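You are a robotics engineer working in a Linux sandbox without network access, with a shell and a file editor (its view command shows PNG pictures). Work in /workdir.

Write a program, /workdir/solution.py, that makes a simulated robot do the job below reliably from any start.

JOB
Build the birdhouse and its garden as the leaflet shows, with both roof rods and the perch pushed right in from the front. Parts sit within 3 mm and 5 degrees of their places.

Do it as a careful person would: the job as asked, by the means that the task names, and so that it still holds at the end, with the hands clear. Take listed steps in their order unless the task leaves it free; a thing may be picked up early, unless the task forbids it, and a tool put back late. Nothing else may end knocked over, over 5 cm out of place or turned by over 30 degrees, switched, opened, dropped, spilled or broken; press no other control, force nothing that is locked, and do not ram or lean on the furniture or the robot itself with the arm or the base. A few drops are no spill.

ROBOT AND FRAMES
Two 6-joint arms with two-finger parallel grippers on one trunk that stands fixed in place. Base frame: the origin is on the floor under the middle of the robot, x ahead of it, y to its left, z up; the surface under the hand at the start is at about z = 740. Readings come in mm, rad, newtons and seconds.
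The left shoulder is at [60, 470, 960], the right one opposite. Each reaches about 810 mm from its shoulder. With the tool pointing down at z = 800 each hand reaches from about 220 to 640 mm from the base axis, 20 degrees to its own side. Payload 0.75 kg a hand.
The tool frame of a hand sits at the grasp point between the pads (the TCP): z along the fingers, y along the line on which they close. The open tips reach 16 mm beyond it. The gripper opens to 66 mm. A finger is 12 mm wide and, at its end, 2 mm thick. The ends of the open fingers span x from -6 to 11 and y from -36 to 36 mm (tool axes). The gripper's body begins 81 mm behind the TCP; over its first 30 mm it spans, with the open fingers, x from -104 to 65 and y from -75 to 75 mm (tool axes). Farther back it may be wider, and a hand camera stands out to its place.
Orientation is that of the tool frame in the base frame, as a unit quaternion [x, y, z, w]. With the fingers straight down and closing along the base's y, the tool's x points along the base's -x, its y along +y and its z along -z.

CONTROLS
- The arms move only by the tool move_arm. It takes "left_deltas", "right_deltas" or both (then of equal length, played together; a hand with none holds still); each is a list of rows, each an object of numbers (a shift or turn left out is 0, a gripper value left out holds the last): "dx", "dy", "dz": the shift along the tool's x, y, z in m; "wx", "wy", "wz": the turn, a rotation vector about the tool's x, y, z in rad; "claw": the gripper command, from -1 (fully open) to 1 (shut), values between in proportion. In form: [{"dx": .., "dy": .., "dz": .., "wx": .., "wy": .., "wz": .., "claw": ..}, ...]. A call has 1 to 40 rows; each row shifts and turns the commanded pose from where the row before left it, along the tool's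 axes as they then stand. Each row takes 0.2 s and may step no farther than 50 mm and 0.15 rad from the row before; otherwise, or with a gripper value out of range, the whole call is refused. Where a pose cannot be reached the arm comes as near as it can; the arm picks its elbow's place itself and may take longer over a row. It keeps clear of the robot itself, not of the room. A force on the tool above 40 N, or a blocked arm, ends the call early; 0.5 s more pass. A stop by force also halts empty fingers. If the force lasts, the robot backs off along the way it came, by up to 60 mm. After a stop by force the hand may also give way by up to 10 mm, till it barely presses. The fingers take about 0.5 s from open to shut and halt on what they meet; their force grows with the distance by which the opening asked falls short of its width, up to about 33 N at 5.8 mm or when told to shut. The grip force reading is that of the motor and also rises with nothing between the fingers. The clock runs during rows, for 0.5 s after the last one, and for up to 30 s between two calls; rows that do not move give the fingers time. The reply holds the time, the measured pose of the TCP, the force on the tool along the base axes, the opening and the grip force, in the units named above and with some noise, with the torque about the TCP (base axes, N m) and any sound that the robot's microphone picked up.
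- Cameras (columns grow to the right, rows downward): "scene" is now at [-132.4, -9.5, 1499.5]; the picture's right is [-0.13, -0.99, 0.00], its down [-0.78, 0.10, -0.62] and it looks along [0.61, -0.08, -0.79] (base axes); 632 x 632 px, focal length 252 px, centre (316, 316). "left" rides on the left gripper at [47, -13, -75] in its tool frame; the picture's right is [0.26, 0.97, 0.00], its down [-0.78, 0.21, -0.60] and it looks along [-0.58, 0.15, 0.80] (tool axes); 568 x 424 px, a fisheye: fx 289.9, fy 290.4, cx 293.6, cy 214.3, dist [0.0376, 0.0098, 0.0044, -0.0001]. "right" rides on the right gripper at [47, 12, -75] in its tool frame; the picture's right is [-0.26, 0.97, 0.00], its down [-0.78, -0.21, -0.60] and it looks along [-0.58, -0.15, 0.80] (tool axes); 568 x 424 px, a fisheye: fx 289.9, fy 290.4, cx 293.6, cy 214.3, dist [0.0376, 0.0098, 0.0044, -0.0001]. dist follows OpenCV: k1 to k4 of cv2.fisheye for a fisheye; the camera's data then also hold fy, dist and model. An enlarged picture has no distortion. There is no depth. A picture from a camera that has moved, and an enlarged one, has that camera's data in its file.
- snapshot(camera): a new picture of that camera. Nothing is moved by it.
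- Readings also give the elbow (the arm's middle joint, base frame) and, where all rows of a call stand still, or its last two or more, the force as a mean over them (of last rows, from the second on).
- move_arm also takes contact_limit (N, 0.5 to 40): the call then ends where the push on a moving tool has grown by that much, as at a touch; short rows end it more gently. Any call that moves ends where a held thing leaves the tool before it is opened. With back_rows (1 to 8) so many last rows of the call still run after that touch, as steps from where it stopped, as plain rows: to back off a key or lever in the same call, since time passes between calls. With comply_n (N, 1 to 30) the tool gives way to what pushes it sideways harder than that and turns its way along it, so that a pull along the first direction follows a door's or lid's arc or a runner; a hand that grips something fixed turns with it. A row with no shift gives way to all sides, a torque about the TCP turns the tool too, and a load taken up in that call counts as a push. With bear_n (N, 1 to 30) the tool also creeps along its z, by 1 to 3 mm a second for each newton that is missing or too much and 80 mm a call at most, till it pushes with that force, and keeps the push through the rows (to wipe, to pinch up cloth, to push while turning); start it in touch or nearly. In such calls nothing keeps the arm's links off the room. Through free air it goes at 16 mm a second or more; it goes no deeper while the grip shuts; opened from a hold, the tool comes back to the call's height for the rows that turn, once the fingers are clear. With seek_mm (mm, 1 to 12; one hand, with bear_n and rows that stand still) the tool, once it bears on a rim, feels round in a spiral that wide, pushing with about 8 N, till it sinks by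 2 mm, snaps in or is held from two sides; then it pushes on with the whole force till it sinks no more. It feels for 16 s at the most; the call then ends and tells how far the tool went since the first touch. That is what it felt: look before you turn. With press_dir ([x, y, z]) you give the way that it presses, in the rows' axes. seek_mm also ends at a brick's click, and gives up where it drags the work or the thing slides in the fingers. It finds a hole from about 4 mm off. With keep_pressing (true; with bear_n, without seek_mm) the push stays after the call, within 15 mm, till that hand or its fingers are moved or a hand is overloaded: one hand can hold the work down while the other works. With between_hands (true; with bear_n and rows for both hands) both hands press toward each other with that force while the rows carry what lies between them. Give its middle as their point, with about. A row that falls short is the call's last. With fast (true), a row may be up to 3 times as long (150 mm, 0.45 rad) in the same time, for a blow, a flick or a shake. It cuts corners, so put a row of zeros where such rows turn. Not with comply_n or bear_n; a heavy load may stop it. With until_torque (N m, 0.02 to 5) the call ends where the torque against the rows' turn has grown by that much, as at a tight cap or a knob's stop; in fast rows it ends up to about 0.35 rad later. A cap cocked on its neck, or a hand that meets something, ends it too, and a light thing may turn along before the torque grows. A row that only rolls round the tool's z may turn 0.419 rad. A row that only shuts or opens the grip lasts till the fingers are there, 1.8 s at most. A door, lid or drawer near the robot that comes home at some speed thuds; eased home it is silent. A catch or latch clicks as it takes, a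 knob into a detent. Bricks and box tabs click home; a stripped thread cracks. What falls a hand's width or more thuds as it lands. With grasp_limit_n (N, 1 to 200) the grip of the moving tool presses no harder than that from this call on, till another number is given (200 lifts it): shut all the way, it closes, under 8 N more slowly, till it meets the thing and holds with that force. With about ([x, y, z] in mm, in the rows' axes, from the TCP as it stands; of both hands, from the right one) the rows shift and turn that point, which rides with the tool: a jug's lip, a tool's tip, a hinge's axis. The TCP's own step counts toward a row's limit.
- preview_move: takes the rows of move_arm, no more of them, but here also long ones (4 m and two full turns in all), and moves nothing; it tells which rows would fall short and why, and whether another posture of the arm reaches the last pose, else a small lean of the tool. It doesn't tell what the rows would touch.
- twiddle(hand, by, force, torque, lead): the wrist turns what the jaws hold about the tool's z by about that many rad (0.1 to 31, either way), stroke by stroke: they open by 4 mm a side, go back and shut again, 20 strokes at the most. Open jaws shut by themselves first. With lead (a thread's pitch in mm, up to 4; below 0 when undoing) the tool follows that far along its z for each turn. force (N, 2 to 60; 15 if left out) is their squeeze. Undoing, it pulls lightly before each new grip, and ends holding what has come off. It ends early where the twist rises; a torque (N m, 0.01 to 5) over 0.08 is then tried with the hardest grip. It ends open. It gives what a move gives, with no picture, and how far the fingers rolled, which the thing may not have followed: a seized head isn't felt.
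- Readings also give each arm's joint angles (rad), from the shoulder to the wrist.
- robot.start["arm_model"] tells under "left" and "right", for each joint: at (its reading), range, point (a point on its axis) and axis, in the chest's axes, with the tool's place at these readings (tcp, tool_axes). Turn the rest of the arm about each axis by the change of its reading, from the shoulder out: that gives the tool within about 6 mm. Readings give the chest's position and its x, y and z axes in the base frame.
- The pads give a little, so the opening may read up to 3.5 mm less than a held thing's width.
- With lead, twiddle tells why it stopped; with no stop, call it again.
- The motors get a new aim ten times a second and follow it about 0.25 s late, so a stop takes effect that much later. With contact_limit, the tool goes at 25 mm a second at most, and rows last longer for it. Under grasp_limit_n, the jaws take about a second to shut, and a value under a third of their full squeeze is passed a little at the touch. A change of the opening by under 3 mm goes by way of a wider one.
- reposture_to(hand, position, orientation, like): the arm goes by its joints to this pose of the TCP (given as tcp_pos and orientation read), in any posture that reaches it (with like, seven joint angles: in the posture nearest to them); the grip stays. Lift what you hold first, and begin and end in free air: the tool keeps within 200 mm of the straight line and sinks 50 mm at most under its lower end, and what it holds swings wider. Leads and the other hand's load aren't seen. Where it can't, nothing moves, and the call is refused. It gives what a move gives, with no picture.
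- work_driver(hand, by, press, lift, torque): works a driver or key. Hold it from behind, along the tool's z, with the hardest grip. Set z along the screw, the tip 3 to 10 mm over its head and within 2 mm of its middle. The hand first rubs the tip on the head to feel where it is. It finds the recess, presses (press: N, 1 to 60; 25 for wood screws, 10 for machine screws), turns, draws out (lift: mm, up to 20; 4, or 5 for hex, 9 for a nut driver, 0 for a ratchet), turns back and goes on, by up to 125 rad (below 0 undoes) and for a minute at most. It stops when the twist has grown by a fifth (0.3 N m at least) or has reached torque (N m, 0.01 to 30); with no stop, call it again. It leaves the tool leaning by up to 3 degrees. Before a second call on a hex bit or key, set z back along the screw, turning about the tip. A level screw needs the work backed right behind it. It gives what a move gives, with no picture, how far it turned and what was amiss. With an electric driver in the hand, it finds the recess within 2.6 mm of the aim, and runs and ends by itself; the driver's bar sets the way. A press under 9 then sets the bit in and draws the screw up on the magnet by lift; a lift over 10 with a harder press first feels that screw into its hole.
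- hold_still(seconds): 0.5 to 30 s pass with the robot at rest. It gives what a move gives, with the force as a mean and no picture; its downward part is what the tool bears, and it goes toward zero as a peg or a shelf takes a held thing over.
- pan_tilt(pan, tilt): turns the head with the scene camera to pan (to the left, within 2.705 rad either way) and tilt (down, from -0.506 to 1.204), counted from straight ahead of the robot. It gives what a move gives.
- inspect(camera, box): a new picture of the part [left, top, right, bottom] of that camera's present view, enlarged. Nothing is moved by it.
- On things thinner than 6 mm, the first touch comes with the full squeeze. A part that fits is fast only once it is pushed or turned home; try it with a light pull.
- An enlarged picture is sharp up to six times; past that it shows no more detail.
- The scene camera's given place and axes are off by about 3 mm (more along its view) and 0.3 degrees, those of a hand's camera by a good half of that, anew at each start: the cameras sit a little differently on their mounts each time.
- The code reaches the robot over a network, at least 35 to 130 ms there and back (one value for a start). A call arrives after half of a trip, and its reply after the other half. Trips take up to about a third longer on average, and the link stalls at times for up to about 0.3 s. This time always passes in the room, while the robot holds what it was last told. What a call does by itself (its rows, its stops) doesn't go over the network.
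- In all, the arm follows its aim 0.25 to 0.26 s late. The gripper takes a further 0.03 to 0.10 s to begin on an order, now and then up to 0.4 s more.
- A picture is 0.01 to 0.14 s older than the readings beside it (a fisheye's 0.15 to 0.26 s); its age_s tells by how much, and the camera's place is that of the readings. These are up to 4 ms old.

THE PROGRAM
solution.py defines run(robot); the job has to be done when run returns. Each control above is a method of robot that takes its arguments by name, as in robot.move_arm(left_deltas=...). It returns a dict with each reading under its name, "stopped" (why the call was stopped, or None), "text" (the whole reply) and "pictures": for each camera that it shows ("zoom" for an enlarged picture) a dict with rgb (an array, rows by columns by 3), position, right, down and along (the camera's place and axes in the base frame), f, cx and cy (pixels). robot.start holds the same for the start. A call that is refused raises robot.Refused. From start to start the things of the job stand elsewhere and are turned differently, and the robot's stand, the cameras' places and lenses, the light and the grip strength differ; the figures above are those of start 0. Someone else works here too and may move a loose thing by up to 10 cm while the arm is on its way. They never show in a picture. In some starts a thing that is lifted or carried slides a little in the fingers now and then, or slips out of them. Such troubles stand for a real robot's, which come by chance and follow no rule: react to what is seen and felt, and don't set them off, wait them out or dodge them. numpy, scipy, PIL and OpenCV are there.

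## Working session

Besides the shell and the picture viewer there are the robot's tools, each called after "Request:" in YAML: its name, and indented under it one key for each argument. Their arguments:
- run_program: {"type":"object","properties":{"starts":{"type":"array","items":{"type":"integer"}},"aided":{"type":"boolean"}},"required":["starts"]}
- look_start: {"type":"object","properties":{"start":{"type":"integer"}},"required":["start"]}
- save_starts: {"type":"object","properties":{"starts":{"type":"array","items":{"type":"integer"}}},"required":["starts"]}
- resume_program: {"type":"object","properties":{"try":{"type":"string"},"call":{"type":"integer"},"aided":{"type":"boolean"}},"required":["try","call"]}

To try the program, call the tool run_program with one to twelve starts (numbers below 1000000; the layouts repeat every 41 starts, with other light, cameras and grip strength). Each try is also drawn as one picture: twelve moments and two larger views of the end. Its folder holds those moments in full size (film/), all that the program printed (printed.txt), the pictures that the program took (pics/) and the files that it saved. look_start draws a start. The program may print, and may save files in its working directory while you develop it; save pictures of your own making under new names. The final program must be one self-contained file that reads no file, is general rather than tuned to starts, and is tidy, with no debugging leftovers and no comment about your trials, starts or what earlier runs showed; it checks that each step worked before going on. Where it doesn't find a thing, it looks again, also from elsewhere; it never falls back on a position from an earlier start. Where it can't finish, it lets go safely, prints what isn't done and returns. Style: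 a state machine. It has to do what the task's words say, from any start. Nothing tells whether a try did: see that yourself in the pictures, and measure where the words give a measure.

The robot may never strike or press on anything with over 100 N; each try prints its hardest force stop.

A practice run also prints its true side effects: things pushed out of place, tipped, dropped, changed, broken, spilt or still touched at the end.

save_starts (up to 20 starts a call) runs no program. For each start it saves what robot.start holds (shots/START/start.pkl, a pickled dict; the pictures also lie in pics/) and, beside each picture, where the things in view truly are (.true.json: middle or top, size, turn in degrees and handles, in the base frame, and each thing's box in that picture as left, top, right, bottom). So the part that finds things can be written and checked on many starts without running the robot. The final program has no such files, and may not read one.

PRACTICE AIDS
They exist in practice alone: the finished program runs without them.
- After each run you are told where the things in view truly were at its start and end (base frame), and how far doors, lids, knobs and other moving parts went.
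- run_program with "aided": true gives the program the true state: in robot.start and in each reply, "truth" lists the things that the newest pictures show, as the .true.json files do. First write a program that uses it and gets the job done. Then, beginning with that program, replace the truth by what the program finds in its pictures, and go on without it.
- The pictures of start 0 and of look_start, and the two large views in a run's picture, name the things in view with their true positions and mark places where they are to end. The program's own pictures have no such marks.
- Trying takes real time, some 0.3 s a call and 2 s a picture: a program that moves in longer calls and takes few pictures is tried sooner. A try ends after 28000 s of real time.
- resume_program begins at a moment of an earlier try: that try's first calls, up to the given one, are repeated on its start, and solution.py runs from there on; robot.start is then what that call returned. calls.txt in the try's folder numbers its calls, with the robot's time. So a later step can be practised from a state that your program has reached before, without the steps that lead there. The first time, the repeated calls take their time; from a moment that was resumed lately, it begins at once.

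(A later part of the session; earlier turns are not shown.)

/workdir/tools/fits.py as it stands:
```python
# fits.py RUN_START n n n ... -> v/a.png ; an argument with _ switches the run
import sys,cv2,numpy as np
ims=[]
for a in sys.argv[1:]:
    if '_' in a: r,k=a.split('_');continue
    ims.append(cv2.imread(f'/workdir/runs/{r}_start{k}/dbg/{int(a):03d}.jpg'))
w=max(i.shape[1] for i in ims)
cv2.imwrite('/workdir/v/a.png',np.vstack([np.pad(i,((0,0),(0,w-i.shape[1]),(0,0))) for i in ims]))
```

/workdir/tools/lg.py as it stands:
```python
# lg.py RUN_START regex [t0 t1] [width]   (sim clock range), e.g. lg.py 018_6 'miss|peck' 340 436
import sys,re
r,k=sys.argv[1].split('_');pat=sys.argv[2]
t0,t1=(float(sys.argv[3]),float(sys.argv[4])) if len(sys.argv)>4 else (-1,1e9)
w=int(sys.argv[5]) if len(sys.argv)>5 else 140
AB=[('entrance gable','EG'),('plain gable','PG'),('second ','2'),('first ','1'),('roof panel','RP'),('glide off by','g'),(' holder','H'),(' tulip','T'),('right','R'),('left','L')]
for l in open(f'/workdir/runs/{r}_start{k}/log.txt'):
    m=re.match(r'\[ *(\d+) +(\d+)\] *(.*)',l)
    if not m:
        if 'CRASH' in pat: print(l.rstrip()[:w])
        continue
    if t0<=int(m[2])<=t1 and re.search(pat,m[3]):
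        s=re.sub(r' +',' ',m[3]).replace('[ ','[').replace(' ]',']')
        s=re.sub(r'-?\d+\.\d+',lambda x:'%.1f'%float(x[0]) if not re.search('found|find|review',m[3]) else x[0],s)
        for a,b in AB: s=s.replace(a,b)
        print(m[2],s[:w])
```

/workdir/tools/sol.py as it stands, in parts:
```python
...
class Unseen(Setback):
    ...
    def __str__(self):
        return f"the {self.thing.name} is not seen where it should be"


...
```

Request:
run_program:
  starts: [2,3,4,5,7,8,10,11,12,13,15,16]

```text
start 2: the program ran to its end; ended at 851 s after 660 calls; force stops 0; side effects: none; picture: runs/020_start2/film.png
truly, at the start (base frame, mm): birdhouse floor middle [537.0, 28.0, 749.0], turned -73.0 degrees; plain gable middle [618.0, 426.0, 818.0], turned -7.0 degrees; entrance gable middle [611.0, 369.0, 818.0], turned -7.0 degrees; side wall middle [605.0, 319.0, 796.0], turned -7.0 degrees; roof panel middle [631.0, -246.0, 787.0], turned -177.0 degrees; side wall middle [599.0, 265.0, 796.0], turned -7.0 degrees; roof panel middle [638.0, -299.0, 787.0], turned -177.0 degrees; ridge board middle [623.0, -192.0, 771.0], turned 8.0 degrees; picket fence middle [435.0, 248.0, 770.0], turned 3.0 degrees; wooden tulip middle [665.0, 202.0, 767.0], turned -175.0 degrees; picket fence middle [438.0, 198.0, 770.0], turned 3.0 degrees; wooden tulip middle [361.0, 132.0, 767.0], turned -154.0 degrees; roof rod middle [435.0, -229.0, 765.0], turned -9.0 degrees; roof rod middle [391.0, -222.0, 765.0], turned -9.0 degrees; perch middle [497.0, -200.0, 756.0], turned -124.0 degrees; rod rest middle [434.0, -233.0, 754.0], turned -9.0 degrees
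truly, at the end (base frame, mm): birdhouse floor middle [458.0, -42.0, 749.0], turned -98.0 degrees; plain gable middle [534.0, -52.0, 821.0], turned -98.0 degrees; entrance gable middle [438.0, -40.0, 821.0], turned -98.0 degrees; side wall middle [495.0, 5.0, 799.0], turned -8.0 degrees; roof panel middle [493.0, -8.0, 868.0], turned 82.0 degrees; side wall middle [480.0, -98.0, 799.0], turned -8.0 degrees; roof panel middle [482.0, -84.0, 868.0], turned -98.0 degrees; ridge board middle [488.0, -46.0, 892.0], turned -8.0 degrees; picket fence middle [359.0, -77.0, 773.0], turned -98.0 degrees; wooden tulip middle [409.0, 25.0, 777.0], turned -180.0 degrees; picket fence middle [372.0, 18.0, 773.0], turned -98.0 degrees; wooden tulip middle [392.0, -94.0, 777.0], turned 126.0 degrees; roof rod middle [483.0, -3.0, 873.0], turned -98.0 degrees; roof rod middle [470.0, -86.0, 873.0], turned -98.0 degrees; perch middle [420.0, -37.0, 801.0], turned 69.0 degrees
done 14 setbacks 1 ['The birdhouse and its garden are built.']

start 3: the program ran to its end; ended at 79 s after 159 calls; force stops 0; side effects: none; picture: runs/020_start3/film.png
truly, at the start (base frame, mm): birdhouse floor middle [552.0, -62.0, 749.0], turned -90.0 degrees; plain gable middle [595.0, 262.0, 818.0], turned 6.0 degrees; entrance gable middle [601.0, 206.0, 818.0], turned 6.0 degrees; side wall middle [607.0, 155.0, 796.0], turned 6.0 degrees; roof panel middle [618.0, -292.0, 787.0], turned 170.0 degrees; side wall middle [613.0, 101.0, 796.0], turned 6.0 degrees; roof panel middle [614.0, -346.0, 787.0], turned 170.0 degrees; ridge board middle [622.0, -239.0, 771.0], turned -5.0 degrees; picket fence middle [429.0, 171.0, 770.0], turned -5.0 degrees; wooden tulip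 middle [405.0, -95.0, 767.0], turned 114.0 degrees; picket fence middle [425.0, 122.0, 770.0], turned -5.0 degrees; wooden tulip middle [449.0, 56.0, 767.0], turned 107.0 degrees; roof rod middle [426.0, -311.0, 765.0], turned -1.0 degrees; roof rod middle [381.0, -310.0, 765.0], turned -1.0 degrees; perch middle [471.0, -312.0, 765.0], turned -1.0 degrees; rod rest middle [425.0, -315.0, 754.0], turned -1.0 degrees
truly, at the end (base frame, mm): birdhouse floor middle [552.0, -62.0, 749.0], turned -90.0 degrees; plain gable middle [595.0, 262.0, 818.0], turned 6.0 degrees; entrance gable middle [601.0, 206.0, 818.0], turned 6.0 degrees; side wall middle [607.0, 155.0, 796.0], turned 6.0 degrees; roof panel middle [618.0, -292.0, 787.0], turned 170.0 degrees; side wall middle [613.0, 101.0, 796.0], turned 6.0 degrees; roof panel middle [614.0, -346.0, 787.0], turned 170.0 degrees; ridge board middle [622.0, -239.0, 771.0], turned -5.0 degrees; picket fence middle [429.0, 171.0, 770.0], turned -5.0 degrees; wooden tulip middle [405.0, -95.0, 767.0], turned 114.0 degrees; picket fence middle [425.0, 122.0, 770.0], turned -5.0 degrees; wooden tulip middle [449.0, 56.0, 767.0], turned 107.0 degrees; roof rod middle [426.0, -311.0, 765.0], turned -1.0 degrees; roof rod middle [381.0, -310.0, 765.0], turned -1.0 degrees; perch middle [471.0, -312.0, 765.0], turned -1.0 degrees; rod rest middle [425.0, -315.0, 754.0], turned -1.0 degrees
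done 0 setbacks 11 ['Not done: back gable, front gable, left wall, right wall, ridge, left roof panel, right roof panel, left rod, right rod, perch, left fence, right fence, pink tulip, yellow tulip.']

start 4: the program ran to its end; ended at 662 s after 571 calls; force stops 0; side effects: none; picture: runs/020_start4/film.png
truly, at the start (base frame, mm): birdhouse floor middle [543.0, 51.0, 749.0], turned -77.0 degrees; plain gable middle [581.0, 372.0, 818.0], turned -7.0 degrees; entrance gable middle [574.0, 316.0, 818.0], turned -7.0 degrees; side wall middle [568.0, 265.0, 796.0], turned -7.0 degrees; roof panel middle [551.0, -160.0, 787.0], turned 176.0 degrees; side wall middle [561.0, 212.0, 796.0], turned -7.0 degrees; roof panel middle [551.0, -214.0, 787.0], turned 176.0 degrees; ridge board middle [550.0, -106.0, 771.0], turned 1.0 degrees; picket fence middle [381.0, 259.0, 770.0], turned -16.0 degrees; picket fence middle [367.0, 211.0, 770.0], turned -16.0 degrees; wooden tulip middle [392.0, 415.0, 767.0], turned 51.0 degrees; roof rod middle [377.0, -164.0, 765.0], turned -5.0 degrees; roof rod middle [332.0, -160.0, 765.0], turned -5.0 degrees; perch middle [421.0, -169.0, 765.0], turned -5.0 degrees; rod rest middle [376.0, -168.0, 754.0], turned -5.0 degrees; garden holder middle [388.0, 283.0, 747.0], turned -106.0 degrees
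truly, at the end (base frame, mm): birdhouse floor middle [382.0, 59.0, 749.0], turned -79.0 degrees; plain gable middle [509.0, 5.0, 763.0], turned -109.0 degrees; entrance gable middle [510.0, 18.0, 837.0], turned -111.0 degrees; side wall middle [374.0, 106.0, 761.0], turned -96.0 degrees; roof panel middle [582.0, 32.0, 803.0], turned 108.0 degrees; side wall middle [420.0, -51.0, 755.0], turned -22.0 degrees; roof panel middle [543.0, -40.0, 808.0], turned -150.0 degrees; ridge board middle [316.0, 86.0, 766.0], turned -2.0 degrees; picket fence middle [381.0, 259.0, 770.0], turned -16.0 degrees; wooden tulip middle [658.0, 435.0, 767.0], turned -162.0 degrees; picket fence middle [367.0, 211.0, 770.0], turned -16.0 degrees; wooden tulip middle [392.0, 415.0, 767.0], turned 51.0 degrees; roof rod middle [377.0, -164.0, 765.0], turned -6.0 degrees; roof rod middle [541.0, -47.0, 822.0], turned 86.0 degrees; perch middle [422.0, -169.0, 765.0], turned -6.0 degrees; rod rest middle [376.0, -168.0, 754.0], turned -6.0 degrees
done 7 setbacks 12 ['Not done: left rod, right rod, perch, left fence, right fence, pink tulip, yellow tulip.']

start 5: the program ran to its end; ended at 878 s after 653 calls; force stops 0; side effects: none; picture: runs/020_start5/film.png
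truly, at the start (base frame, mm): birdhouse floor middle [547.0, -16.0, 749.0], turned -110.0 degrees; plain gable middle [587.0, 316.0, 818.0], turned -3.0 degrees; entrance gable middle [584.0, 259.0, 818.0], turned -3.0 degrees; side wall middle [581.0, 208.0, 796.0], turned -3.0 degrees; roof panel middle [567.0, -242.0, 787.0], turned 177.0 degrees; side wall middle [579.0, 154.0, 796.0], turned -3.0 degrees; roof panel middle [569.0, -296.0, 787.0], turned 177.0 degrees; ridge board middle [564.0, -188.0, 771.0], turned 2.0 degrees; picket fence middle [401.0, 226.0, 770.0], turned -18.0 degrees; wooden tulip middle [302.0, -14.0, 767.0], turned 174.0 degrees; picket fence middle [386.0, 179.0, 770.0], turned -18.0 degrees; wooden tulip middle [343.0, 78.0, 767.0], turned 140.0 degrees; roof rod middle [369.0, -275.0, 765.0], turned -2.0 degrees; roof rod middle [324.0, -273.0, 765.0], turned -2.0 degrees; perch middle [421.0, -236.0, 756.0], turned -98.0 degrees; rod rest middle [368.0, -279.0, 754.0], turned -2.0 degrees
truly, at the end (base frame, mm): birdhouse floor middle [396.0, 40.0, 749.0], turned -81.0 degrees; plain gable middle [472.0, 52.0, 821.0], turned -81.0 degrees; entrance gable middle [376.0, 37.0, 821.0], turned -81.0 degrees; side wall middle [417.0, 96.0, 799.0], turned 9.0 degrees; roof panel middle [431.0, 7.0, 868.0], turned -81.0 degrees; side wall middle [433.0, -7.0, 799.0], turned 9.0 degrees; roof panel middle [420.0, 83.0, 868.0], turned 99.0 degrees; ridge board middle [425.0, 45.0, 892.0], turned 9.0 degrees; picket fence middle [297.0, 73.0, 773.0], turned 99.0 degrees; wooden tulip middle [329.0, 90.0, 777.0], turned -122.0 degrees; picket fence middle [311.0, -21.0, 773.0], turned 99.0 degrees; wooden tulip middle [348.0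, -28.0, 777.0], turned -21.0 degrees; roof rod middle [408.0, 85.0, 873.0], turned -81.0 degrees; roof rod middle [421.0, 2.0, 873.0], turned -81.0 degrees; perch middle [358.0, 35.0, 801.0], turned -82.0 degrees
done 14 setbacks 1 ['The birdhouse and its garden are built.']

start 7: the program ran to its end; ended at 971 s after 710 calls; force stops 0; side effects: none; picture: runs/020_start7/film.png
truly, at the start (base frame, mm): birdhouse floor middle [456.0, 54.0, 749.0], turned 83.0 degrees; plain gable middle [622.0, 394.0, 818.0], turned -8.0 degrees; entrance gable middle [614.0, 337.0, 818.0], turned -8.0 degrees; side wall middle [608.0, 287.0, 796.0], turned -8.0 degrees; roof panel middle [632.0, -204.0, 787.0], turned 176.0 degrees; side wall middle [601.0, 233.0, 796.0], turned -8.0 degrees; roof panel middle [632.0, -258.0, 787.0], turned 176.0 degrees; ridge board middle [631.0, -150.0, 771.0], turned 1.0 degrees; picket fence middle [469.0, 255.0, 770.0], turned 0.0 degrees; wooden tulip middle [379.0, 260.0, 767.0], turned -42.0 degrees; picket fence middle [469.0, 205.0, 770.0], turned 0.0 degrees; wooden tulip middle [409.0, 441.0, 767.0], turned -14.0 degrees; roof rod middle [429.0, -181.0, 765.0], turned -6.0 degrees; roof rod middle [384.0, -177.0, 765.0], turned -6.0 degrees; perch middle [514.0, -142.0, 746.0], turned -7.0 degrees; garden holder middle [469.0, 280.0, 747.0], turned -90.0 degrees
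truly, at the end (base frame, mm): birdhouse floor middle [466.0, 52.0, 749.0], turned -85.0 degrees; plain gable middle [543.0, 58.0, 821.0], turned -85.0 degrees; entrance gable middle [447.0, 50.0, 821.0], turned -85.0 degrees; side wall middle [493.0, 106.0, 799.0], turned -175.0 degrees; roof panel middle [493.0, 92.0, 868.0], turned 95.0 degrees; side wall middle [501.0, 3.0, 799.0], turned -175.0 degrees; roof panel middle [499.0, 16.0, 868.0], turned -85.0 degrees; ridge board middle [496.0, 54.0, 892.0], turned 5.0 degrees; picket fence middle [378.0, -3.0, 773.0], turned 94.0 degrees; wooden tulip middle [404.0, 107.0, 777.0], turned -99.0 degrees; picket fence middle [370.0, 92.0, 773.0], turned -86.0 degrees; wooden tulip middle [413.0, -13.0, 777.0], turned -54.0 degrees; roof rod middle [489.0, 11.0, 873.0], turned -85.0 degrees; roof rod middle [481.0, 95.0, 873.0], turned -85.0 degrees; perch middle [428.0, 49.0, 801.0], turned 94.0 degrees
done 14 setbacks 2 ['The birdhouse and its garden are built.']

start 8: the program ran to its end; ended at 828 s after 569 calls; force stops 0; side effects: none; picture: runs/020_start8/film.png
truly, at the start (base frame, mm): birdhouse floor middle [365.0, -10.0, 749.0], turned 12.0 degrees; plain gable middle [541.0, 322.0, 818.0], turned -1.0 degrees; entrance gable middle [540.0, 265.0, 818.0], turned -1.0 degrees; side wall middle [539.0, 214.0, 796.0], turned -1.0 degrees; roof panel middle [516.0, -243.0, 787.0], turned 172.0 degrees; side wall middle [537.0, 160.0, 796.0], turned -1.0 degrees; roof panel middle [513.0, -297.0, 787.0], turned 172.0 degrees; ridge board middle [518.0, -190.0, 771.0], turned -3.0 degrees; picket fence middle [391.0, 250.0, 770.0], turned -2.0 degrees; wooden tulip middle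 [579.0, 18.0, 767.0], turned -141.0 degrees; picket fence middle [389.0, 200.0, 770.0], turned -2.0 degrees; wooden tulip middle [312.0, 249.0, 767.0], turned 12.0 degrees; roof rod middle [340.0, -223.0, 765.0], turned -1.0 degrees; roof rod middle [295.0, -222.0, 765.0], turned -1.0 degrees; perch middle [385.0, -225.0, 765.0], turned -1.0 degrees; roof holder middle [516.0, -243.0, 749.0], turned -93.0 degrees
truly, at the end (base frame, mm): birdhouse floor middle [348.0, 31.0, 749.0], turned -17.0 degrees; plain gable middle [370.0, 105.0, 821.0], turned -16.0 degrees; entrance gable middle [343.0, 12.0, 821.0], turned -17.0 degrees; side wall middle [307.0, 75.0, 799.0], turned 74.0 degrees; roof panel middle [320.0, 71.0, 868.0], turned 163.0 degrees; side wall middle [407.0, 45.0, 799.0], turned -107.0 degrees; roof panel middle [394.0, 49.0, 868.0], turned -17.0 degrees; ridge board middle [357.0, 60.0, 892.0], turned 73.0 degrees; picket fence middle [368.0, -71.0, 773.0], turned -17.0 degrees; wooden tulip middle [275.0, -7.0, 777.0], turned -102.0 degrees; picket fence middle [276.0, -44.0, 773.0], turned 163.0 degrees; wooden tulip middle [312.0, 249.0, 767.0], turned 12.0 degrees; roof rod middle [394.0, 38.0, 873.0], turned -17.0 degrees; roof rod middle [313.0, 61.0, 873.0], turned -17.0 degrees; perch middle [338.0, -5.0, 801.0], turned 164.0 degrees
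done 13 setbacks 11 ['Not done: yellow tulip.']

start 10: the program ran to its end; ended at 887 s after 709 calls; force stops 0; side effects: none; picture: runs/020_start10/film.png
truly, at the start (base frame, mm): birdhouse floor middle [556.0, 99.0, 749.0], turned -179.0 degrees; plain gable middle [564.0, 454.0, 818.0], turned 9.0 degrees; entrance gable middle [573.0, 397.0, 818.0], turned 9.0 degrees; side wall middle [581.0, 347.0, 796.0], turned 9.0 degrees; roof panel middle [570.0, -181.0, 787.0], turned 167.0 degrees; side wall middle [590.0, 294.0, 796.0], turned 9.0 degrees; roof panel middle [563.0, -235.0, 787.0], turned 167.0 degrees; ridge board middle [578.0, -128.0, 771.0], turned -8.0 degrees; picket fence middle [430.0, 317.0, 770.0], turned 5.0 degrees; wooden tulip middle [386.0, 0.0, 767.0], turned -49.0 degrees; picket fence middle [435.0, 267.0, 770.0], turned 5.0 degrees; wooden tulip middle [327.0, 338.0, 767.0], turned -175.0 degrees; roof rod middle [386.0, -134.0, 765.0], turned -15.0 degrees; roof rod middle [342.0, -122.0, 765.0], turned -15.0 degrees; perch middle [429.0, -146.0, 765.0], turned -15.0 degrees; garden holder middle [428.0, 342.0, 747.0], turned -85.0 degrees
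truly, at the end (base frame, mm): birdhouse floor middle [425.0, 99.0, 749.0], turned -87.0 degrees; plain gable middle [502.0, 103.0, 821.0], turned -87.0 degrees; entrance gable middle [405.0, 98.0, 821.0], turned -88.0 degrees; side wall middle [453.0, 153.0, 799.0], turned -177.0 degrees; roof panel middle [453.0, 139.0, 868.0], turned 93.0 degrees; side wall middle [457.0, 49.0, 799.0], turned 3.0 degrees; roof panel middle [456.0, 62.0, 868.0], turned -87.0 degrees; ridge board middle [455.0, 101.0, 892.0], turned 2.0 degrees; picket fence middle [334.0, 47.0, 773.0], turned -88.0 degrees; wooden tulip middle [364.0, 156.0, 777.0], turned -146.0 degrees; picket fence middle [330.0, 143.0, 773.0], turned 93.0 degrees; wooden tulip middle [369.0, 36.0, 777.0], turned 129.0 degrees; roof rod middle [443.0, 58.0, 873.0], turned -88.0 degrees; roof rod middle [442.0, 142.0, 873.0], turned -87.0 degrees; perch middle [387.0, 97.0, 801.0], turned -86.0 degrees; garden holder middle [429.0, 341.0, 747.0], turned -85.0 degrees
done 14 setbacks 1 ['The birdhouse and its garden are built.']

start 11: the program ran to its end; ended at 1090 s after 841 calls; force stops 0; side effects: none; picture: runs/020_start11/film.png
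truly, at the start (base frame, mm): birdhouse floor middle [541.0, -31.0, 749.0], turned -87.0 degrees; plain gable middle [595.0, 350.0, 818.0], turned 0.0 degrees; entrance gable middle [596.0, 293.0, 818.0], turned 0.0 degrees; side wall middle [596.0, 242.0, 796.0], turned 0.0 degrees; roof panel middle [573.0, -261.0, 787.0], turned -175.0 degrees; side wall middle [596.0, 188.0, 796.0], turned 0.0 degrees; roof panel middle [582.0, -314.0, 787.0], turned -175.0 degrees; ridge board middle [563.0, -208.0, 771.0], turned 10.0 degrees; picket fence middle [333.0, 119.0, 770.0], turned 0.0 degrees; wooden tulip middle [324.0, -35.0, 767.0], turned 47.0 degrees; picket fence middle [333.0, 69.0, 770.0], turned 0.0 degrees; wooden tulip middle [479.0, 355.0, 767.0], turned -31.0 degrees; roof rod middle [361.0, -269.0, 765.0], turned 0.0 degrees; roof rod middle [316.0, -268.0, 765.0], turned 0.0 degrees; perch middle [485.0, -309.0, 746.0], turned -10.0 degrees; rod rest middle [360.0, -273.0, 754.0], turned 0.0 degrees
truly, at the end (base frame, mm): birdhouse floor middle [407.0, -73.0, 749.0], turned -85.0 degrees; plain gable middle [484.0, -67.0, 821.0], turned -85.0 degrees; entrance gable middle [387.0, -75.0, 821.0], turned -85.0 degrees; side wall middle [433.0, -19.0, 799.0], turned 5.0 degrees; roof panel middle [440.0, -109.0, 868.0], turned -85.0 degrees; side wall middle [441.0, -123.0, 799.0], turned -175.0 degrees; roof panel middle [434.0, -33.0, 868.0], turned 95.0 degrees; ridge board middle [437.0, -71.0, 892.0], turned 5.0 degrees; picket fence middle [319.0, -129.0, 773.0], turned -85.0 degrees; wooden tulip middle [344.0, -19.0, 777.0], turned 108.0 degrees; picket fence middle [311.0, -33.0, 773.0], turned -85.0 degrees; wooden tulip middle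 [354.0, -138.0, 777.0], turned -124.0 degrees; roof rod middle [429.0, -114.0, 873.0], turned -85.0 degrees; roof rod middle [422.0, -30.0, 873.0], turned -85.0 degrees; perch middle [368.0, -77.0, 801.0], turned 81.0 degrees
done 14 setbacks 4 ['The birdhouse and its garden are built.']

start 12: the program ran to its end; ended at 843 s after 633 calls; force stops 0; side effects: none; picture: runs/020_start12/film.png
truly, at the start (base frame, mm): birdhouse floor middle [410.0, 39.0, 749.0], turned 162.0 degrees; plain gable middle [531.0, 380.0, 818.0], turned -7.0 degrees; entrance gable middle [524.0, 323.0, 818.0], turned -7.0 degrees; side wall middle [518.0, 273.0, 796.0], turned -7.0 degrees; roof panel middle [527.0, -237.0, 787.0], turned 169.0 degrees; side wall middle [511.0, 219.0, 796.0], turned -7.0 degrees; roof panel middle [521.0, -291.0, 787.0], turned 169.0 degrees; ridge board middle [533.0, -184.0, 771.0], turned -6.0 degrees; picket fence middle [378.0, 266.0, 770.0], turned -5.0 degrees; wooden tulip middle [583.0, 147.0, 767.0], turned -73.0 degrees; picket fence middle [374.0, 217.0, 770.0], turned -5.0 degrees; wooden tulip middle [419.0, 467.0, 767.0], turned 0.0 degrees; roof rod middle [320.0, -191.0, 765.0], turned 3.0 degrees; roof rod middle [275.0, -193.0, 765.0], turned 3.0 degrees; perch middle [365.0, -141.0, 756.0], turned -50.0 degrees; rod rest middle [320.0, -195.0, 754.0], turned 3.0 degrees
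truly, at the end (base frame, mm): birdhouse floor middle [359.0, 43.0, 749.0], turned -87.0 degrees; plain gable middle [436.0, 47.0, 821.0], turned -87.0 degrees; entrance gable middle [340.0, 42.0, 821.0], turned -87.0 degrees; side wall middle [387.0, 97.0, 799.0], turned 3.0 degrees; roof panel middle [388.0, 83.0, 868.0], turned 93.0 degrees; side wall middle [392.0, -7.0, 799.0], turned 3.0 degrees; roof panel middle [391.0, 7.0, 868.0], turned -87.0 degrees; ridge board middle [389.0, 45.0, 892.0], turned 3.0 degrees; picket fence middle [269.0, -10.0, 773.0], turned 93.0 degrees; wooden tulip middle [298.0, 100.0, 777.0], turned -47.0 degrees; picket fence middle [264.0, 86.0, 773.0], turned -87.0 degrees; wooden tulip middle [305.0, -20.0, 777.0], turned 112.0 degrees; roof rod middle [376.0, 86.0, 873.0], turned -87.0 degrees; roof rod middle [379.0, 2.0, 873.0], turned -87.0 degrees; perch middle [321.0, 41.0, 801.0], turned 93.0 degrees; garden holder middle [380.0, 291.0, 747.0], turned -95.0 degrees
done 14 setbacks 3 ['The birdhouse and its garden are built.']

start 13: the program ran to its end; ended at 858 s after 769 calls; force stops 0; side effects: none; picture: runs/020_start13/film.png
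truly, at the start (base frame, mm): birdhouse floor middle [455.0, 62.0, 749.0], turned -99.0 degrees; plain gable middle [532.0, 394.0, 818.0], turned -1.0 degrees; entrance gable middle [531.0, 337.0, 818.0], turned -1.0 degrees; side wall middle [531.0, 286.0, 796.0], turned -1.0 degrees; roof panel middle [524.0, -182.0, 787.0], turned -176.0 degrees; side wall middle [530.0, 232.0, 796.0], turned -1.0 degrees; roof panel middle [532.0, -235.0, 787.0], turned -176.0 degrees; ridge board middle [515.0, -128.0, 771.0], turned 9.0 degrees; picket fence middle [373.0, 264.0, 770.0], turned 4.0 degrees; wooden tulip middle [296.0, 222.0, 767.0], turned -3.0 degrees; picket fence middle [377.0, 214.0, 770.0], turned 4.0 degrees; wooden tulip middle [271.0, 309.0, 767.0], turned 52.0 degrees; roof rod middle [320.0, -162.0, 765.0], turned -1.0 degrees; roof rod middle [275.0, -161.0, 765.0], turned -1.0 degrees; perch middle [394.0, -203.0, 746.0], turned -178.0 degrees; rod rest middle [319.0, -166.0, 754.0], turned -1.0 degrees
truly, at the end (base frame, mm): birdhouse floor middle [361.0, 58.0, 749.0], turned -68.0 degrees; plain gable middle [432.0, 86.0, 821.0], turned 112.0 degrees; entrance gable middle [342.0, 51.0, 821.0], turned -68.0 degrees; side wall middle [369.0, 117.0, 799.0], turned 22.0 degrees; roof panel middle [403.0, 33.0, 868.0], turned -68.0 degrees; side wall middle [408.0, 21.0, 799.0], turned 22.0 degrees; roof panel middle [375.0, 105.0, 868.0], turned 112.0 degrees; ridge board middle [389.0, 69.0, 892.0], turned 22.0 degrees; picket fence middle [292.0, -21.0, 773.0], turned 111.0 degrees; wooden tulip middle [285.0, 92.0, 777.0], turned -38.0 degrees; picket fence middle [257.0, 68.0, 773.0], turned 111.0 degrees; wooden tulip middle [329.0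, -19.0, 777.0], turned -180.0 degrees; roof rod middle [394.0, 26.0, 873.0], turned -68.0 degrees; roof rod middle [362.0, 104.0, 873.0], turned -68.0 degrees; perch middle [325.0, 44.0, 801.0], turned 109.0 degrees
done 14 setbacks 2 ['The birdhouse and its garden are built.']

start 15: the program ran to its end; ended at 867 s after 666 calls; force stops 0; side effects: none; picture: runs/020_start15/film.png
truly, at the start (base frame, mm): birdhouse floor middle [463.0, -68.0, 749.0], turned -99.0 degrees; plain gable middle [534.0, 271.0, 818.0], turned 2.0 degrees; entrance gable middle [536.0, 214.0, 818.0], turned 2.0 degrees; side wall middle [538.0, 163.0, 796.0], turned 2.0 degrees; roof panel middle [535.0, -283.0, 787.0], turned 178.0 degrees; side wall middle [540.0, 109.0, 796.0], turned 2.0 degrees; roof panel middle [537.0, -337.0, 787.0], turned 178.0 degrees; ridge board middle [532.0, -229.0, 771.0], turned 3.0 degrees; picket fence middle [337.0, 164.0, 770.0], turned -2.0 degrees; wooden tulip middle [364.0, 338.0, 767.0], turned -111.0 degrees; picket fence middle [335.0, 114.0, 770.0], turned -2.0 degrees; wooden tulip middle [447.0, 333.0, 767.0], turned 90.0 degrees; roof rod middle [325.0, -267.0, 765.0], turned 7.0 degrees; roof rod middle [281.0, -272.0, 765.0], turned 7.0 degrees; perch middle [425.0, -295.0, 746.0], turned -174.0 degrees; garden holder middle [338.0, 189.0, 747.0], turned -92.0 degrees
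truly, at the end (base frame, mm): birdhouse floor middle [345.0, -6.0, 749.0], turned -100.0 degrees; plain gable middle [421.0, -18.0, 821.0], turned -100.0 degrees; entrance gable middle [325.0, -2.0, 821.0], turned -100.0 degrees; side wall middle [383.0, 40.0, 799.0], turned -10.0 degrees; roof panel middle [381.0, 27.0, 868.0], turned 80.0 degrees; side wall middle [366.0, -62.0, 799.0], turned -10.0 degrees; roof panel middle [368.0, -48.0, 868.0], turned -100.0 degrees; ridge board middle [374.0, -10.0, 892.0], turned -10.0 degrees; picket fence middle [261.0, 57.0, 773.0], turned 80.0 degrees; wooden tulip middle [298.0, 63.0, 777.0], turned 167.0 degrees; picket fence middle [245.0, -38.0, 773.0], turned 80.0 degrees; wooden tulip middle [278.0, -55.0, 777.0], turned 53.0 degrees; roof rod middle [370.0, 33.0, 873.0], turned -100.0 degrees; roof rod middle [355.0, -50.0, 873.0], turned -100.0 degrees; perch middle [307.0, 1.0, 801.0], turned -99.0 degrees
done 14 setbacks 3 ['The birdhouse and its garden are built.']

start 16: the program ran to its end; ended at 878 s after 742 calls; force stops 0; side effects: none; picture: runs/020_start16/film.png
truly, at the start (base frame, mm): birdhouse floor middle [434.0, 88.0, 749.0], turned -90.0 degrees; plain gable middle [509.0, 426.0, 818.0], turned -2.0 degrees; entrance gable middle [507.0, 369.0, 818.0], turned -2.0 degrees; side wall middle [505.0, 318.0, 796.0], turned -2.0 degrees; roof panel middle [520.0, -129.0, 787.0], turned 174.0 degrees; side wall middle [503.0, 264.0, 796.0], turned -2.0 degrees; roof panel middle [520.0, -183.0, 787.0], turned 174.0 degrees; ridge board middle [521.0, -75.0, 771.0], turned -1.0 degrees; picket fence middle [370.0, 286.0, 770.0], turned 1.0 degrees; wooden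 tulip middle [603.0, 164.0, 767.0], turned -27.0 degrees; picket fence middle [371.0, 236.0, 770.0], turned 1.0 degrees; wooden tulip middle [305.0, 418.0, 767.0], turned 10.0 degrees; roof rod middle [340.0, -139.0, 765.0], turned 8.0 degrees; roof rod middle [295.0, -145.0, 765.0], turned 8.0 degrees; perch middle [384.0, -134.0, 765.0], turned 8.0 degrees; garden holder middle [369.0, 311.0, 747.0], turned -89.0 degrees
truly, at the end (base frame, mm): birdhouse floor middle [355.0, 66.0, 749.0], turned -75.0 degrees; plain gable middle [429.0, 86.0, 821.0], turned 105.0 degrees; entrance gable middle [336.0, 60.0, 821.0], turned -75.0 degrees; side wall middle [370.0, 124.0, 799.0], turned 15.0 degrees; roof panel middle [394.0, 36.0, 868.0], turned -75.0 degrees; side wall middle [398.0, 24.0, 799.0], turned 15.0 degrees; roof panel middle [374.0, 110.0, 868.0], turned 105.0 degrees; ridge board middle [384.0, 73.0, 892.0], turned 15.0 degrees; picket fence middle [278.0, -6.0, 773.0], turned 105.0 degrees; wooden tulip middle [283.0, 108.0, 777.0], turned 7.0 degrees; picket fence middle [253.0, 87.0, 773.0], turned 105.0 degrees; wooden tulip middle [315.0, -8.0, 777.0], turned 178.0 degrees; roof rod middle [384.0, 30.0, 873.0], turned -75.0 degrees; roof rod middle [362.0, 111.0, 873.0], turned -75.0 degrees; perch middle [318.0, 55.0, 801.0], turned 107.0 degrees; garden holder middle [369.0, 311.0, 747.0], turned -89.0 degrees
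done 14 setbacks 1 ['The birdhouse and its garden are built.']
```

```bash
cd /workdir; python3 tools/events.py 020 | sed 's/ is not seen where it should be/ unseen/g; s/entrance gable/EG/g; s/plain gable/PG/g; s/second /2/g; s/first /1/g; s/roof panel/RP/g'
```

```text
020_10 2392s 26:gone(garden holder) 490:slid(2rod 9mm 1d) 658:pecks(perch)
020_11 3138s 244:slid(EG 7mm 2d) 270:pecks(EG) 358:pass(1wall) 680:pass(perch) 741:!check the perch does not sit right 754:slid(perch 0mm 5d) 775:!check the perch does not sit right 853:pecks(perch)
020_12 2122s 280:gone(wall holder) 401:slid(2RP 6mm 5d) 539:!pick the perch unseen 550:surp(perch 45) 550:!pick the perch has moved 577:pass(perch)
020_13 2413s 435:slid(2rod 7mm 3d) 571:pass(perch) 632:!check the perch does not sit right
020_15 2177s 202:slid(EG 12mm 5d) 246:!place the 2wall has slid in the fingers 269:lean 292:slid(EG 0mm 4d) 520:slid(1rod 20mm 8d) 520:!place the 1rod has slid in the fingers 625:slid(perch 1mm 4d) 691:gone(garden holder)
020_16 2361s 586:gone(perch) 616:pass(perch)
020_2 2166s 21:gone(garden holder) 304:says:reach the arm can't take that pose f 304:REPOSTURE 587:pass(perch)
020_3 492s 8:!survey the kit is not to be seen
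020_4 2144s 435:pecks(1rod) 487:!place the 1rod does not go in 530:pecks(1rod) 580:!place the 1rod does not go in 585:gone(floor) 600:!place the 1rod unseen 600:gone(floor) 600:!place the 1rod unseen 600:gone(floor) 600:!place the 1rod unseen 600:gone(floor) 600:!place the 1rod unseen 600:gone(floor) 600:!place the 1rod unseen 600:gone(floor) 600:!place the 1rod unseen 600:gone(floor) 600:!place the 1rod unseen 600:gone(floor) 600:!place the 1rod unseen 662:says:stopped in row 5 (right hand): the held thing left the 
020_5 2215s 230:slid(PG 8mm 2d) 625:surp(perch 8)
020_7 2436s 26:gone(garden holder) 380:slid(1RP 6mm 1d) 564:says:reach the arm can't take that pose f 564:REPOSTURE 578:says:stopped in row 22 (left hand): the held thing left the  578:!arrange the left arm was stopped: stopped in row 22 (left hand): th 589:gone(floor) 706:pass(perch) 911:pecks(2fence)
020_8 1975s 522:pass(perch) 688:pass(2fence) 802:!choose no hand can bring the yellow tulip to its place
```

```bash
cd /workdir && python3 tools/lg.py 020_3 '.' 0 9 170 | head -24; python3 tools/lg.py 020_4 'plan|gripped|miss|peck|DONE' 330 450 130;  python3 tools/lg.py 020_4 'fit' 405 430 230
```

```text
0 STATE survey call 0
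8 table 325 736 -21
8 find floor [(15314, 0.93, [554.0, -58.0, 758.0], -91), (15198, 0.92, [554.0, -57.0, 758.0], -89), (15116, 0.92, [553.0, -59.0, 758.0], 90)]
8 fit 1 0.0s floor 452/91% | moved floor 1.0mm 1.7d (0.6s)
8 fit 2 0.0s floor 453/51% | moved 
8 fit 3 0.0s floor 452/51% | moved floor 1.0mm 1.7d (0.6s)
8 found floor [552.57 -58.14 749.] -89.38 0.91
8 find wallH [(4892, 0.87, [297.0, 560.0, 740.0], 145), (4771, 0.86, [295.0, 560.0, 740.0], 146), (4654, 0.69, [303.0, 545.0, 740.0], 142)]
8 fit 4 0.2s wallH 99/0% PG 244/5% EG 180/2% 2wall 67/0% 1wall 136/2% | moved wallH 10.7mm 1.1d (2.1s)
8 fit 5 0.3s wallH 102/0% PG 187/2% EG 184/2% 2wall 70/1% 1wall 136/3% | moved wallH 12.5mm 1.3d (2.5s)
8 fit 6 0.3s wallH 90/0% PG 175/2% EG 192/6% 2wall 78/0% 1wall 134/1% | moved wallH 9.9mm 1.0d (2.0s)
8 fit 7 0.3s wallH 95/21% PG 199/4% EG 227/3% 2wall 141/11% 1wall 172/0% | moved wallH 4.1mm 1.2d (0.9s), 2wall 0.6mm 3.6d (1.6s)
8 fit 8 0.2s wallH 96/3% PG 218/4% EG 245/4% 2wall 123/2% 1wall 159/3% | moved wallH 8.7mm 1.5d (1.8s)
8 find roofH [(6543, 0.71, [546.0, 612.0, 740.0], -67), (6496, 0.7, [556.0, 609.0, 740.0], -66), (6347, 0.71, [538.0, 617.0, 740.0], -26)]
8 fit 9 0.1s roofH 87/1% ridge 123/0% 1RP 189/0% 2RP 223/4% | moved roofH 3.0mm 0.0d (0.7s)
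8 fit 10 0.1s roofH 86/2% ridge 129/0% 1RP 193/0% 2RP 224/5% | moved roofH 7.0mm 4.0d (2.0s)
8 fit 11 0.1s roofH 87/6% ridge 126/0% 1RP 190/0% 2RP 223/0% | moved roofH 5.5mm 0.3d (1.2s)
8 fit 12 0.1s roofH 90/5% ridge 109/0% 1RP 133/0% 2RP 181/0% | moved roofH 3.7mm 1.5d (0.9s)
8 fit 13 0.1s roofH 86/1% ridge 120/0% 1RP 189/0% 2RP 222/0% | moved roofH 1.0mm 0.5d (0.3s)
8 fit 14 0.1s roofH 86/1% ridge 119/0% 1RP 192/0% 2RP 221/0% | moved 
8 find rod rest [(6866, 0.97, [446.0, 587.0, 740.0], 90), (6864, 0.96, [478.0, 590.0, 740.0], 86), (6843, 0.96, [475.0, 591.0, 740.0], 93)]
8 fit 15 0.1s rod rest 145/21% 1rod 55/0% 2rod 59/0% | moved rod rest 5.9mm 0.4d (1.7s)
8 fit 16 0.1s rod rest 143/22% 1rod 60/0% 2rod 58/1% | moved rod rest 9.9mm 3.7d (3.0s), 2rod 1.7mm 0.2d (0.6s)
8 fit 17 0.1s rod rest 144/22% 1rod 57/0% 2rod 60/1% | moved rod rest 10.4mm 3.3d (3.1s), 2rod 1.3mm 0.8d (0.7s)
331 miss L RP [1.1 0.4 0.7] [0.3 0.6 0.1 0.1 -0.2 0.7] pad [-62.3 -0.3 10.8]
333 miss L RP [0.2 1.1 0.4] [-0.9 -0. 0.4 0.2 0.1 0.3] pad [-62.3 -0.3 10.6]
338 miss L RP [-0.1 0.3 0.0] [-0.3 -0.1 -0.1 -0.0 0.0 0.] pad [-29.7 -103.6 -32.3]
338 DONE L RP
338 plan 2RP -> R RP R cost 1.3 pad [-62. 0. 0.] z [0.9 0.0 -0.5] xz -0.9 flip 1
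352 gripped 2RP 4.6 [0.5 -0.4 0.1]
359 miss R RP [34.8 2.7 1.2] [-2.0 34.7 1.6 -1.2 0.4 0.1] pad [-62.4 -0.2 0.7]
366 peck 20 1 [14.8 0.8 0.3]
368 miss R RP [0.4 0.5 0.4] [0.3 0.2 -0.2 -0.0 -0.2 0.3] pad [-62.4 -0.1 0.8]
373 miss R RP [0.3 0.7 0.3] [0.2 0.1 0.4 -0.0 -0.2 0.2] pad [-30.4 -98.5 38.1]
373 DONE R RP
373 plan 1rod -> R rod R cost 0.4 pad [1. -10. 3.] z [-0.1 0.7 -0.7] xz -0.7 flip 1
389 gripped 1rod 12.5 [0.6 0.4 -0.1]
399 miss R rod [145.4 2.5 0.7] [0.9 -145.4 6.0 -0.1 -0.2 -0.7] pad [-0.4 -9.7 2.5]
402 miss R rod [117.6 1.7 0.2] [2.0 -117.6 -0.0 -0.1 -0.6 0.2] pad [-0.4 -9.8 2.6]
408 peck 113 1 [108.3 0.3 0.2]
408 miss R rod [108.2 0.1 0.3] [0.6 -108.2 0.3 -0.1 -0.1 0.2] pad [-0.6 -10.3 2.8]
411 miss R rod [22.8 3.6 1.4] [0.6 -22.7 -0.1 -0.9 -0.1 -1.0] pad [-0.6 -10. 2.9]
419 peck 19 1 [14.8 0.2 0.3]
419 miss R rod [17.3 0.2 0.2] [-0.4 -17.3 -0.3 0.2 0.3 -0.1] pad [-0.6 -9.7 2.7]
422 miss R rod [18.7 1.6 0.6] [0.1 -18.7 -0.5 -0.2 0.1 -0.6] pad [-0.6 -9.9 2.9]
426 peck 19 2 [15.7 0.8 0.2]
426 miss R rod [17.5 0.1 0.3] [0.2 -17.5 -0.6 0.3 0.1 0.1] pad [-0.5 -9.6 2.7]
428 miss R rod [19.4 0.1 0.2] [-0.3 -19.4 -0.4 0.2 0.4 -0.1] pad [-0.6 -9.8 2.8]
435 peck 19 3 [15.7 2.3 0.3]
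435 miss R rod [17.9 3.0 1.0] [-0.8 -17.8 -0.4 0.2 -0.1 1.0] pad [-0.5 -9.7 2.7]
439 miss R rod [20.0 1.0 0.2] [-0.6 -20.0 0.2 0.2 0.2 0.0] pad [-0.6 -9.9 2.8]
443 peck 19 4 [15.8 1.3 0.5]
443 miss R rod [18.0 2.9 1.0] [0.6 -18.0 -0.6 -0.9 -0.5 -0.3] pad [-0.6 -9.7 2.8]
447 miss R rod [21.0 3.0 0.6] [-1.6 -21.0 -0.1 0.0 0.2 0.6] pad [-0.5 -9.9 2.8]
408 fit 99 0.9s 1rod 138/93% floor 307/88% PG 68/88% EG 375/90% 2wall 45/95% ridge 209/67% 1RP 405/94% 2RP 184/87% | moved ridge 0.7mm 0.3d (2.2s), 2RP 0.7mm 0.3d (2.1s)
411 fit 100 0.9s 1rod 95/82% floor 103/98% PG 89/84% EG 303/84% 2wall 38/85% ridge 237/89% 1RP 434/95% 2RP 141/92% | moved 
419 fit 101 0.8s 1rod 118/86% floor 84/82% PG 79/82% EG 284/84% 2wall 25/80% ridge 240/87% 1RP 423/94% 2RP 143/90% | moved floor 2.5mm 0.0d (1.3s), EG 1.6mm 1.2d (4.6s), 2wall 0.4mm 1.2d (1.6s), ridge 1.0mm 0.3d (3.0s), 1RP 0.8mm 0.4d
422 fit 102 0.8s 1rod 117/86% floor 94/99% PG 77/87% EG 274/85% 2wall 37/84% ridge 239/89% 1RP 438/94% 2RP 146/92% | moved floor 2.6mm 0.0d (1.3s)
426 fit 103 0.8s 1rod 115/85% floor 84/84% PG 80/82% EG 305/84% 2wall 27/87% ridge 236/88% 1RP 426/94% 2RP 145/91% | moved floor 2.0mm 0.0d (1.0s), EG 1.1mm 0.9d (3.3s), 2wall 0.5mm 0.5d (1.8s), ridge 0.8mm 0.1d (2.4s), 1RP 0.6mm 0.2d
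428 fit 104 0.7s 1rod 118/84% floor 94/99% PG 79/86% EG 283/84% 2wall 36/86% ridge 245/87% 1RP 436/93% 2RP 144/92% | moved floor 2.3mm 0.1d (1.1s), EG 0.7mm 0.7d (2.2s), ridge 0.6mm 0.5d (1.9s), 1RP 0.6mm 0.5d (2.0s), 2RP 0.4mm 0.4d (Traceback (most recent call last):
  File "/workdir/tools/lg.py", line 16, in <module>
    print(m[2],s[:w])
    ~~~~~^^^^^^^^^^^^
BrokenPipeError: [Errno 32] Broken pipe
```

```bash
cd /workdir && python3 tools/lg.py 020_4 'STATE|miss|peck' 447 590 110 | cut -c1-75 | awk 'NR%1==0' | grep -v peck | head -60; python3 tools/lg.py 020_4 'glide' 411 430;  python3 tools/fits.py 020_4 101 102
```

```text
447 miss R rod [21.0 3.0 0.6] [-1.6 -21.0 -0.1 0.0 0.2 0.6] pad [-0.5 -9.9 
454 miss R rod [17.7 1.3 0.4] [0.5 -17.7 -0.1 -0.3 -0.8 -0.2] pad [-0.6 -9.
458 miss R rod [21.2 2. 0.4] [1.6 -21.2 -0.1 -0.4 -0.6 -0.1] pad [-0.6 -9.8
465 miss R rod [17.7 1.2 0.3] [1.1 -17.7 -0.6 -0.2 -0.5 0.2] pad [-0.5 -9.5
467 miss R rod [18.9 0.3 0.1] [0.2 -18.9 -0.4 0.1 -0.1 -0.] pad [-0.6 -9.8 
473 miss R rod [17.7 1.0 0.3] [-0.2 -17.7 -0.5 0.0 0.2 0.3] pad [-0.5 -9.6 
475 miss R rod [19.4 0.9 0.1] [-0.7 -19.4 0.0 -0.1 0.5 0.1] pad [-0.6 -9.8 
480 miss R rod [17.8 0.2 0.1] [-0.2 -17.8 -0.4 0.1 -0.1 -0.1] pad [-0.5 -9.
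482 miss R rod [19.3 0.3 0.2] [-0.3 -19.3 0. -0.1 0.0 -0.2] pad [-0.6 -9.9 
487 miss R rod [18.1 0.6 0.3] [0.2 -18.1 -0.3 -0.1 -0.3 0.3] pad [-0.5 -9.7
487 STATE recover call 416
491 STATE bring call 418
491 STATE place call 418
491 miss R rod [145.8 8.2 2.9] [-3.0 -145.7 5.7 -2.7 0.1 0.9] pad [-0.5 -9.
496 miss R rod [115.8 1.7 0.2] [1.2 -115.8 0.1 -0.1 -0.3 -0.2] pad [-0.6 -1
502 miss R rod [108.5 0.8 0.4] [1.6 -108.5 -0.2 0.0 -0.6 0.4] pad [-1.0 -11
505 miss R rod [24.7 2.7 1.4] [-0.2 -24.7 0.3 -0.4 0.5 -1.3] pad [-0.7 -10.
513 miss R rod [17.5 1.2 0.4] [0.3 -17.5 -0.2 -0.2 -0.2 -0.3] pad [-0.7 -9.
515 miss R rod [18.5 0.8 0.3] [-0.5 -18.5 0.2 0.3 0.5 -0.2] pad [-0.7 -9.9 
522 miss R rod [17.3 2.8 0.8] [0.8 -17.3 -0.6 -0.6 -0.5 -0.6] pad [-0.7 -9.
524 miss R rod [18.5 1.0 0.7] [-0.6 -18.5 0.3 -0.5 0.1 -0.5] pad [-0.7 -10.
530 miss R rod [17.6 2.4 0.4] [1.1 -17.6 -0.8 -0.3 -0.6 -0.3] pad [-0.7 -9.
532 miss R rod [19.3 2.0 0.8] [0.2 -19.3 -0.1 -0.6 -0.1 -0.5] pad [-0.7 -10
540 miss R rod [17.7 0.6 0.2] [0.9 -17.7 -0.6 0.1 -0.1 0.2] pad [-0.7 -10.0
542 miss R rod [19.2 0.3 0.2] [0.2 -19.2 -0.1 0.2 0.2 0.2] pad [-0.7 -10.2 
547 miss R rod [17.9 1.3 0.3] [0.8 -17.9 -0.2 -0.3 -0.2 -0.1] pad [-0.6 -9.
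550 miss R rod [19.2 1.1 0.5] [-0.2 -19.2 -0.1 -0.3 0.3 -0.4] pad [-0.7 -10
554 miss R rod [17.8 0.8 0.4] [0.3 -17.8 -0.8 0.1 -0.2 0.4] pad [-0.7 -10.0
556 miss R rod [19.3 1.0 0.3] [0.7 -19.3 -0.4 -0.2 -0.2 0.1] pad [-0.8 -10.
563 miss R rod [18.0 1.1 0.5] [0.0 -18.0 -0.5 0.1 -0.2 0.5] pad [-0.7 -10.2
566 miss R rod [19.4 0.9 0.4] [0.2 -19.4 -0.2 -0.1 -0.1 0.4] pad [-0.7 -10.
573 miss R rod [17.8 0.8 0.1] [0.2 -17.8 -0.5 -0.1 -0.3 0.0] pad [-0.7 -10.
575 miss R rod [18.9 1.1 0.3] [-0.3 -18.9 -0.2 -0.3 -0.1 0.1] pad [-0.8 -10
580 miss R rod [18.0 0.8 0.3] [-0.2 -18.0 -0.5 0.1 -0.2 0.2] pad [-0.7 -10.
580 STATE recover call 526
585 STATE bring call 531
411 g [-0.1 -0.7 -0.4] [-1.1 -3.3 -0.6] 12.5
414 g [0.1 0.3 -0.3] [0.3 -1.6 -2.6] 12.5
416 g [0.1 0.6 0.3] [1.8 1.1 -2.3] 12.5
417 g [-0.1 -0.6 -0.9] [-1.1 -2.8 -2.] 12.5
419 g [-1.0 0.6 0.5] [0.5 -1.1 -1.6] 12.5
422 g [0.7 -0.1 -0.9] [1.1 1.9 -3.] 12.5
424 g [1.2 -0.3 -0.7] [1. 3.3 -3.2] 12.5
426 g [-1.7 -0.4 -0.3] [-0.1 1.4 -1.1] 12.5
428 g [0.2 0.6 0.4] [1.6 2. -2.7] 12.5
```

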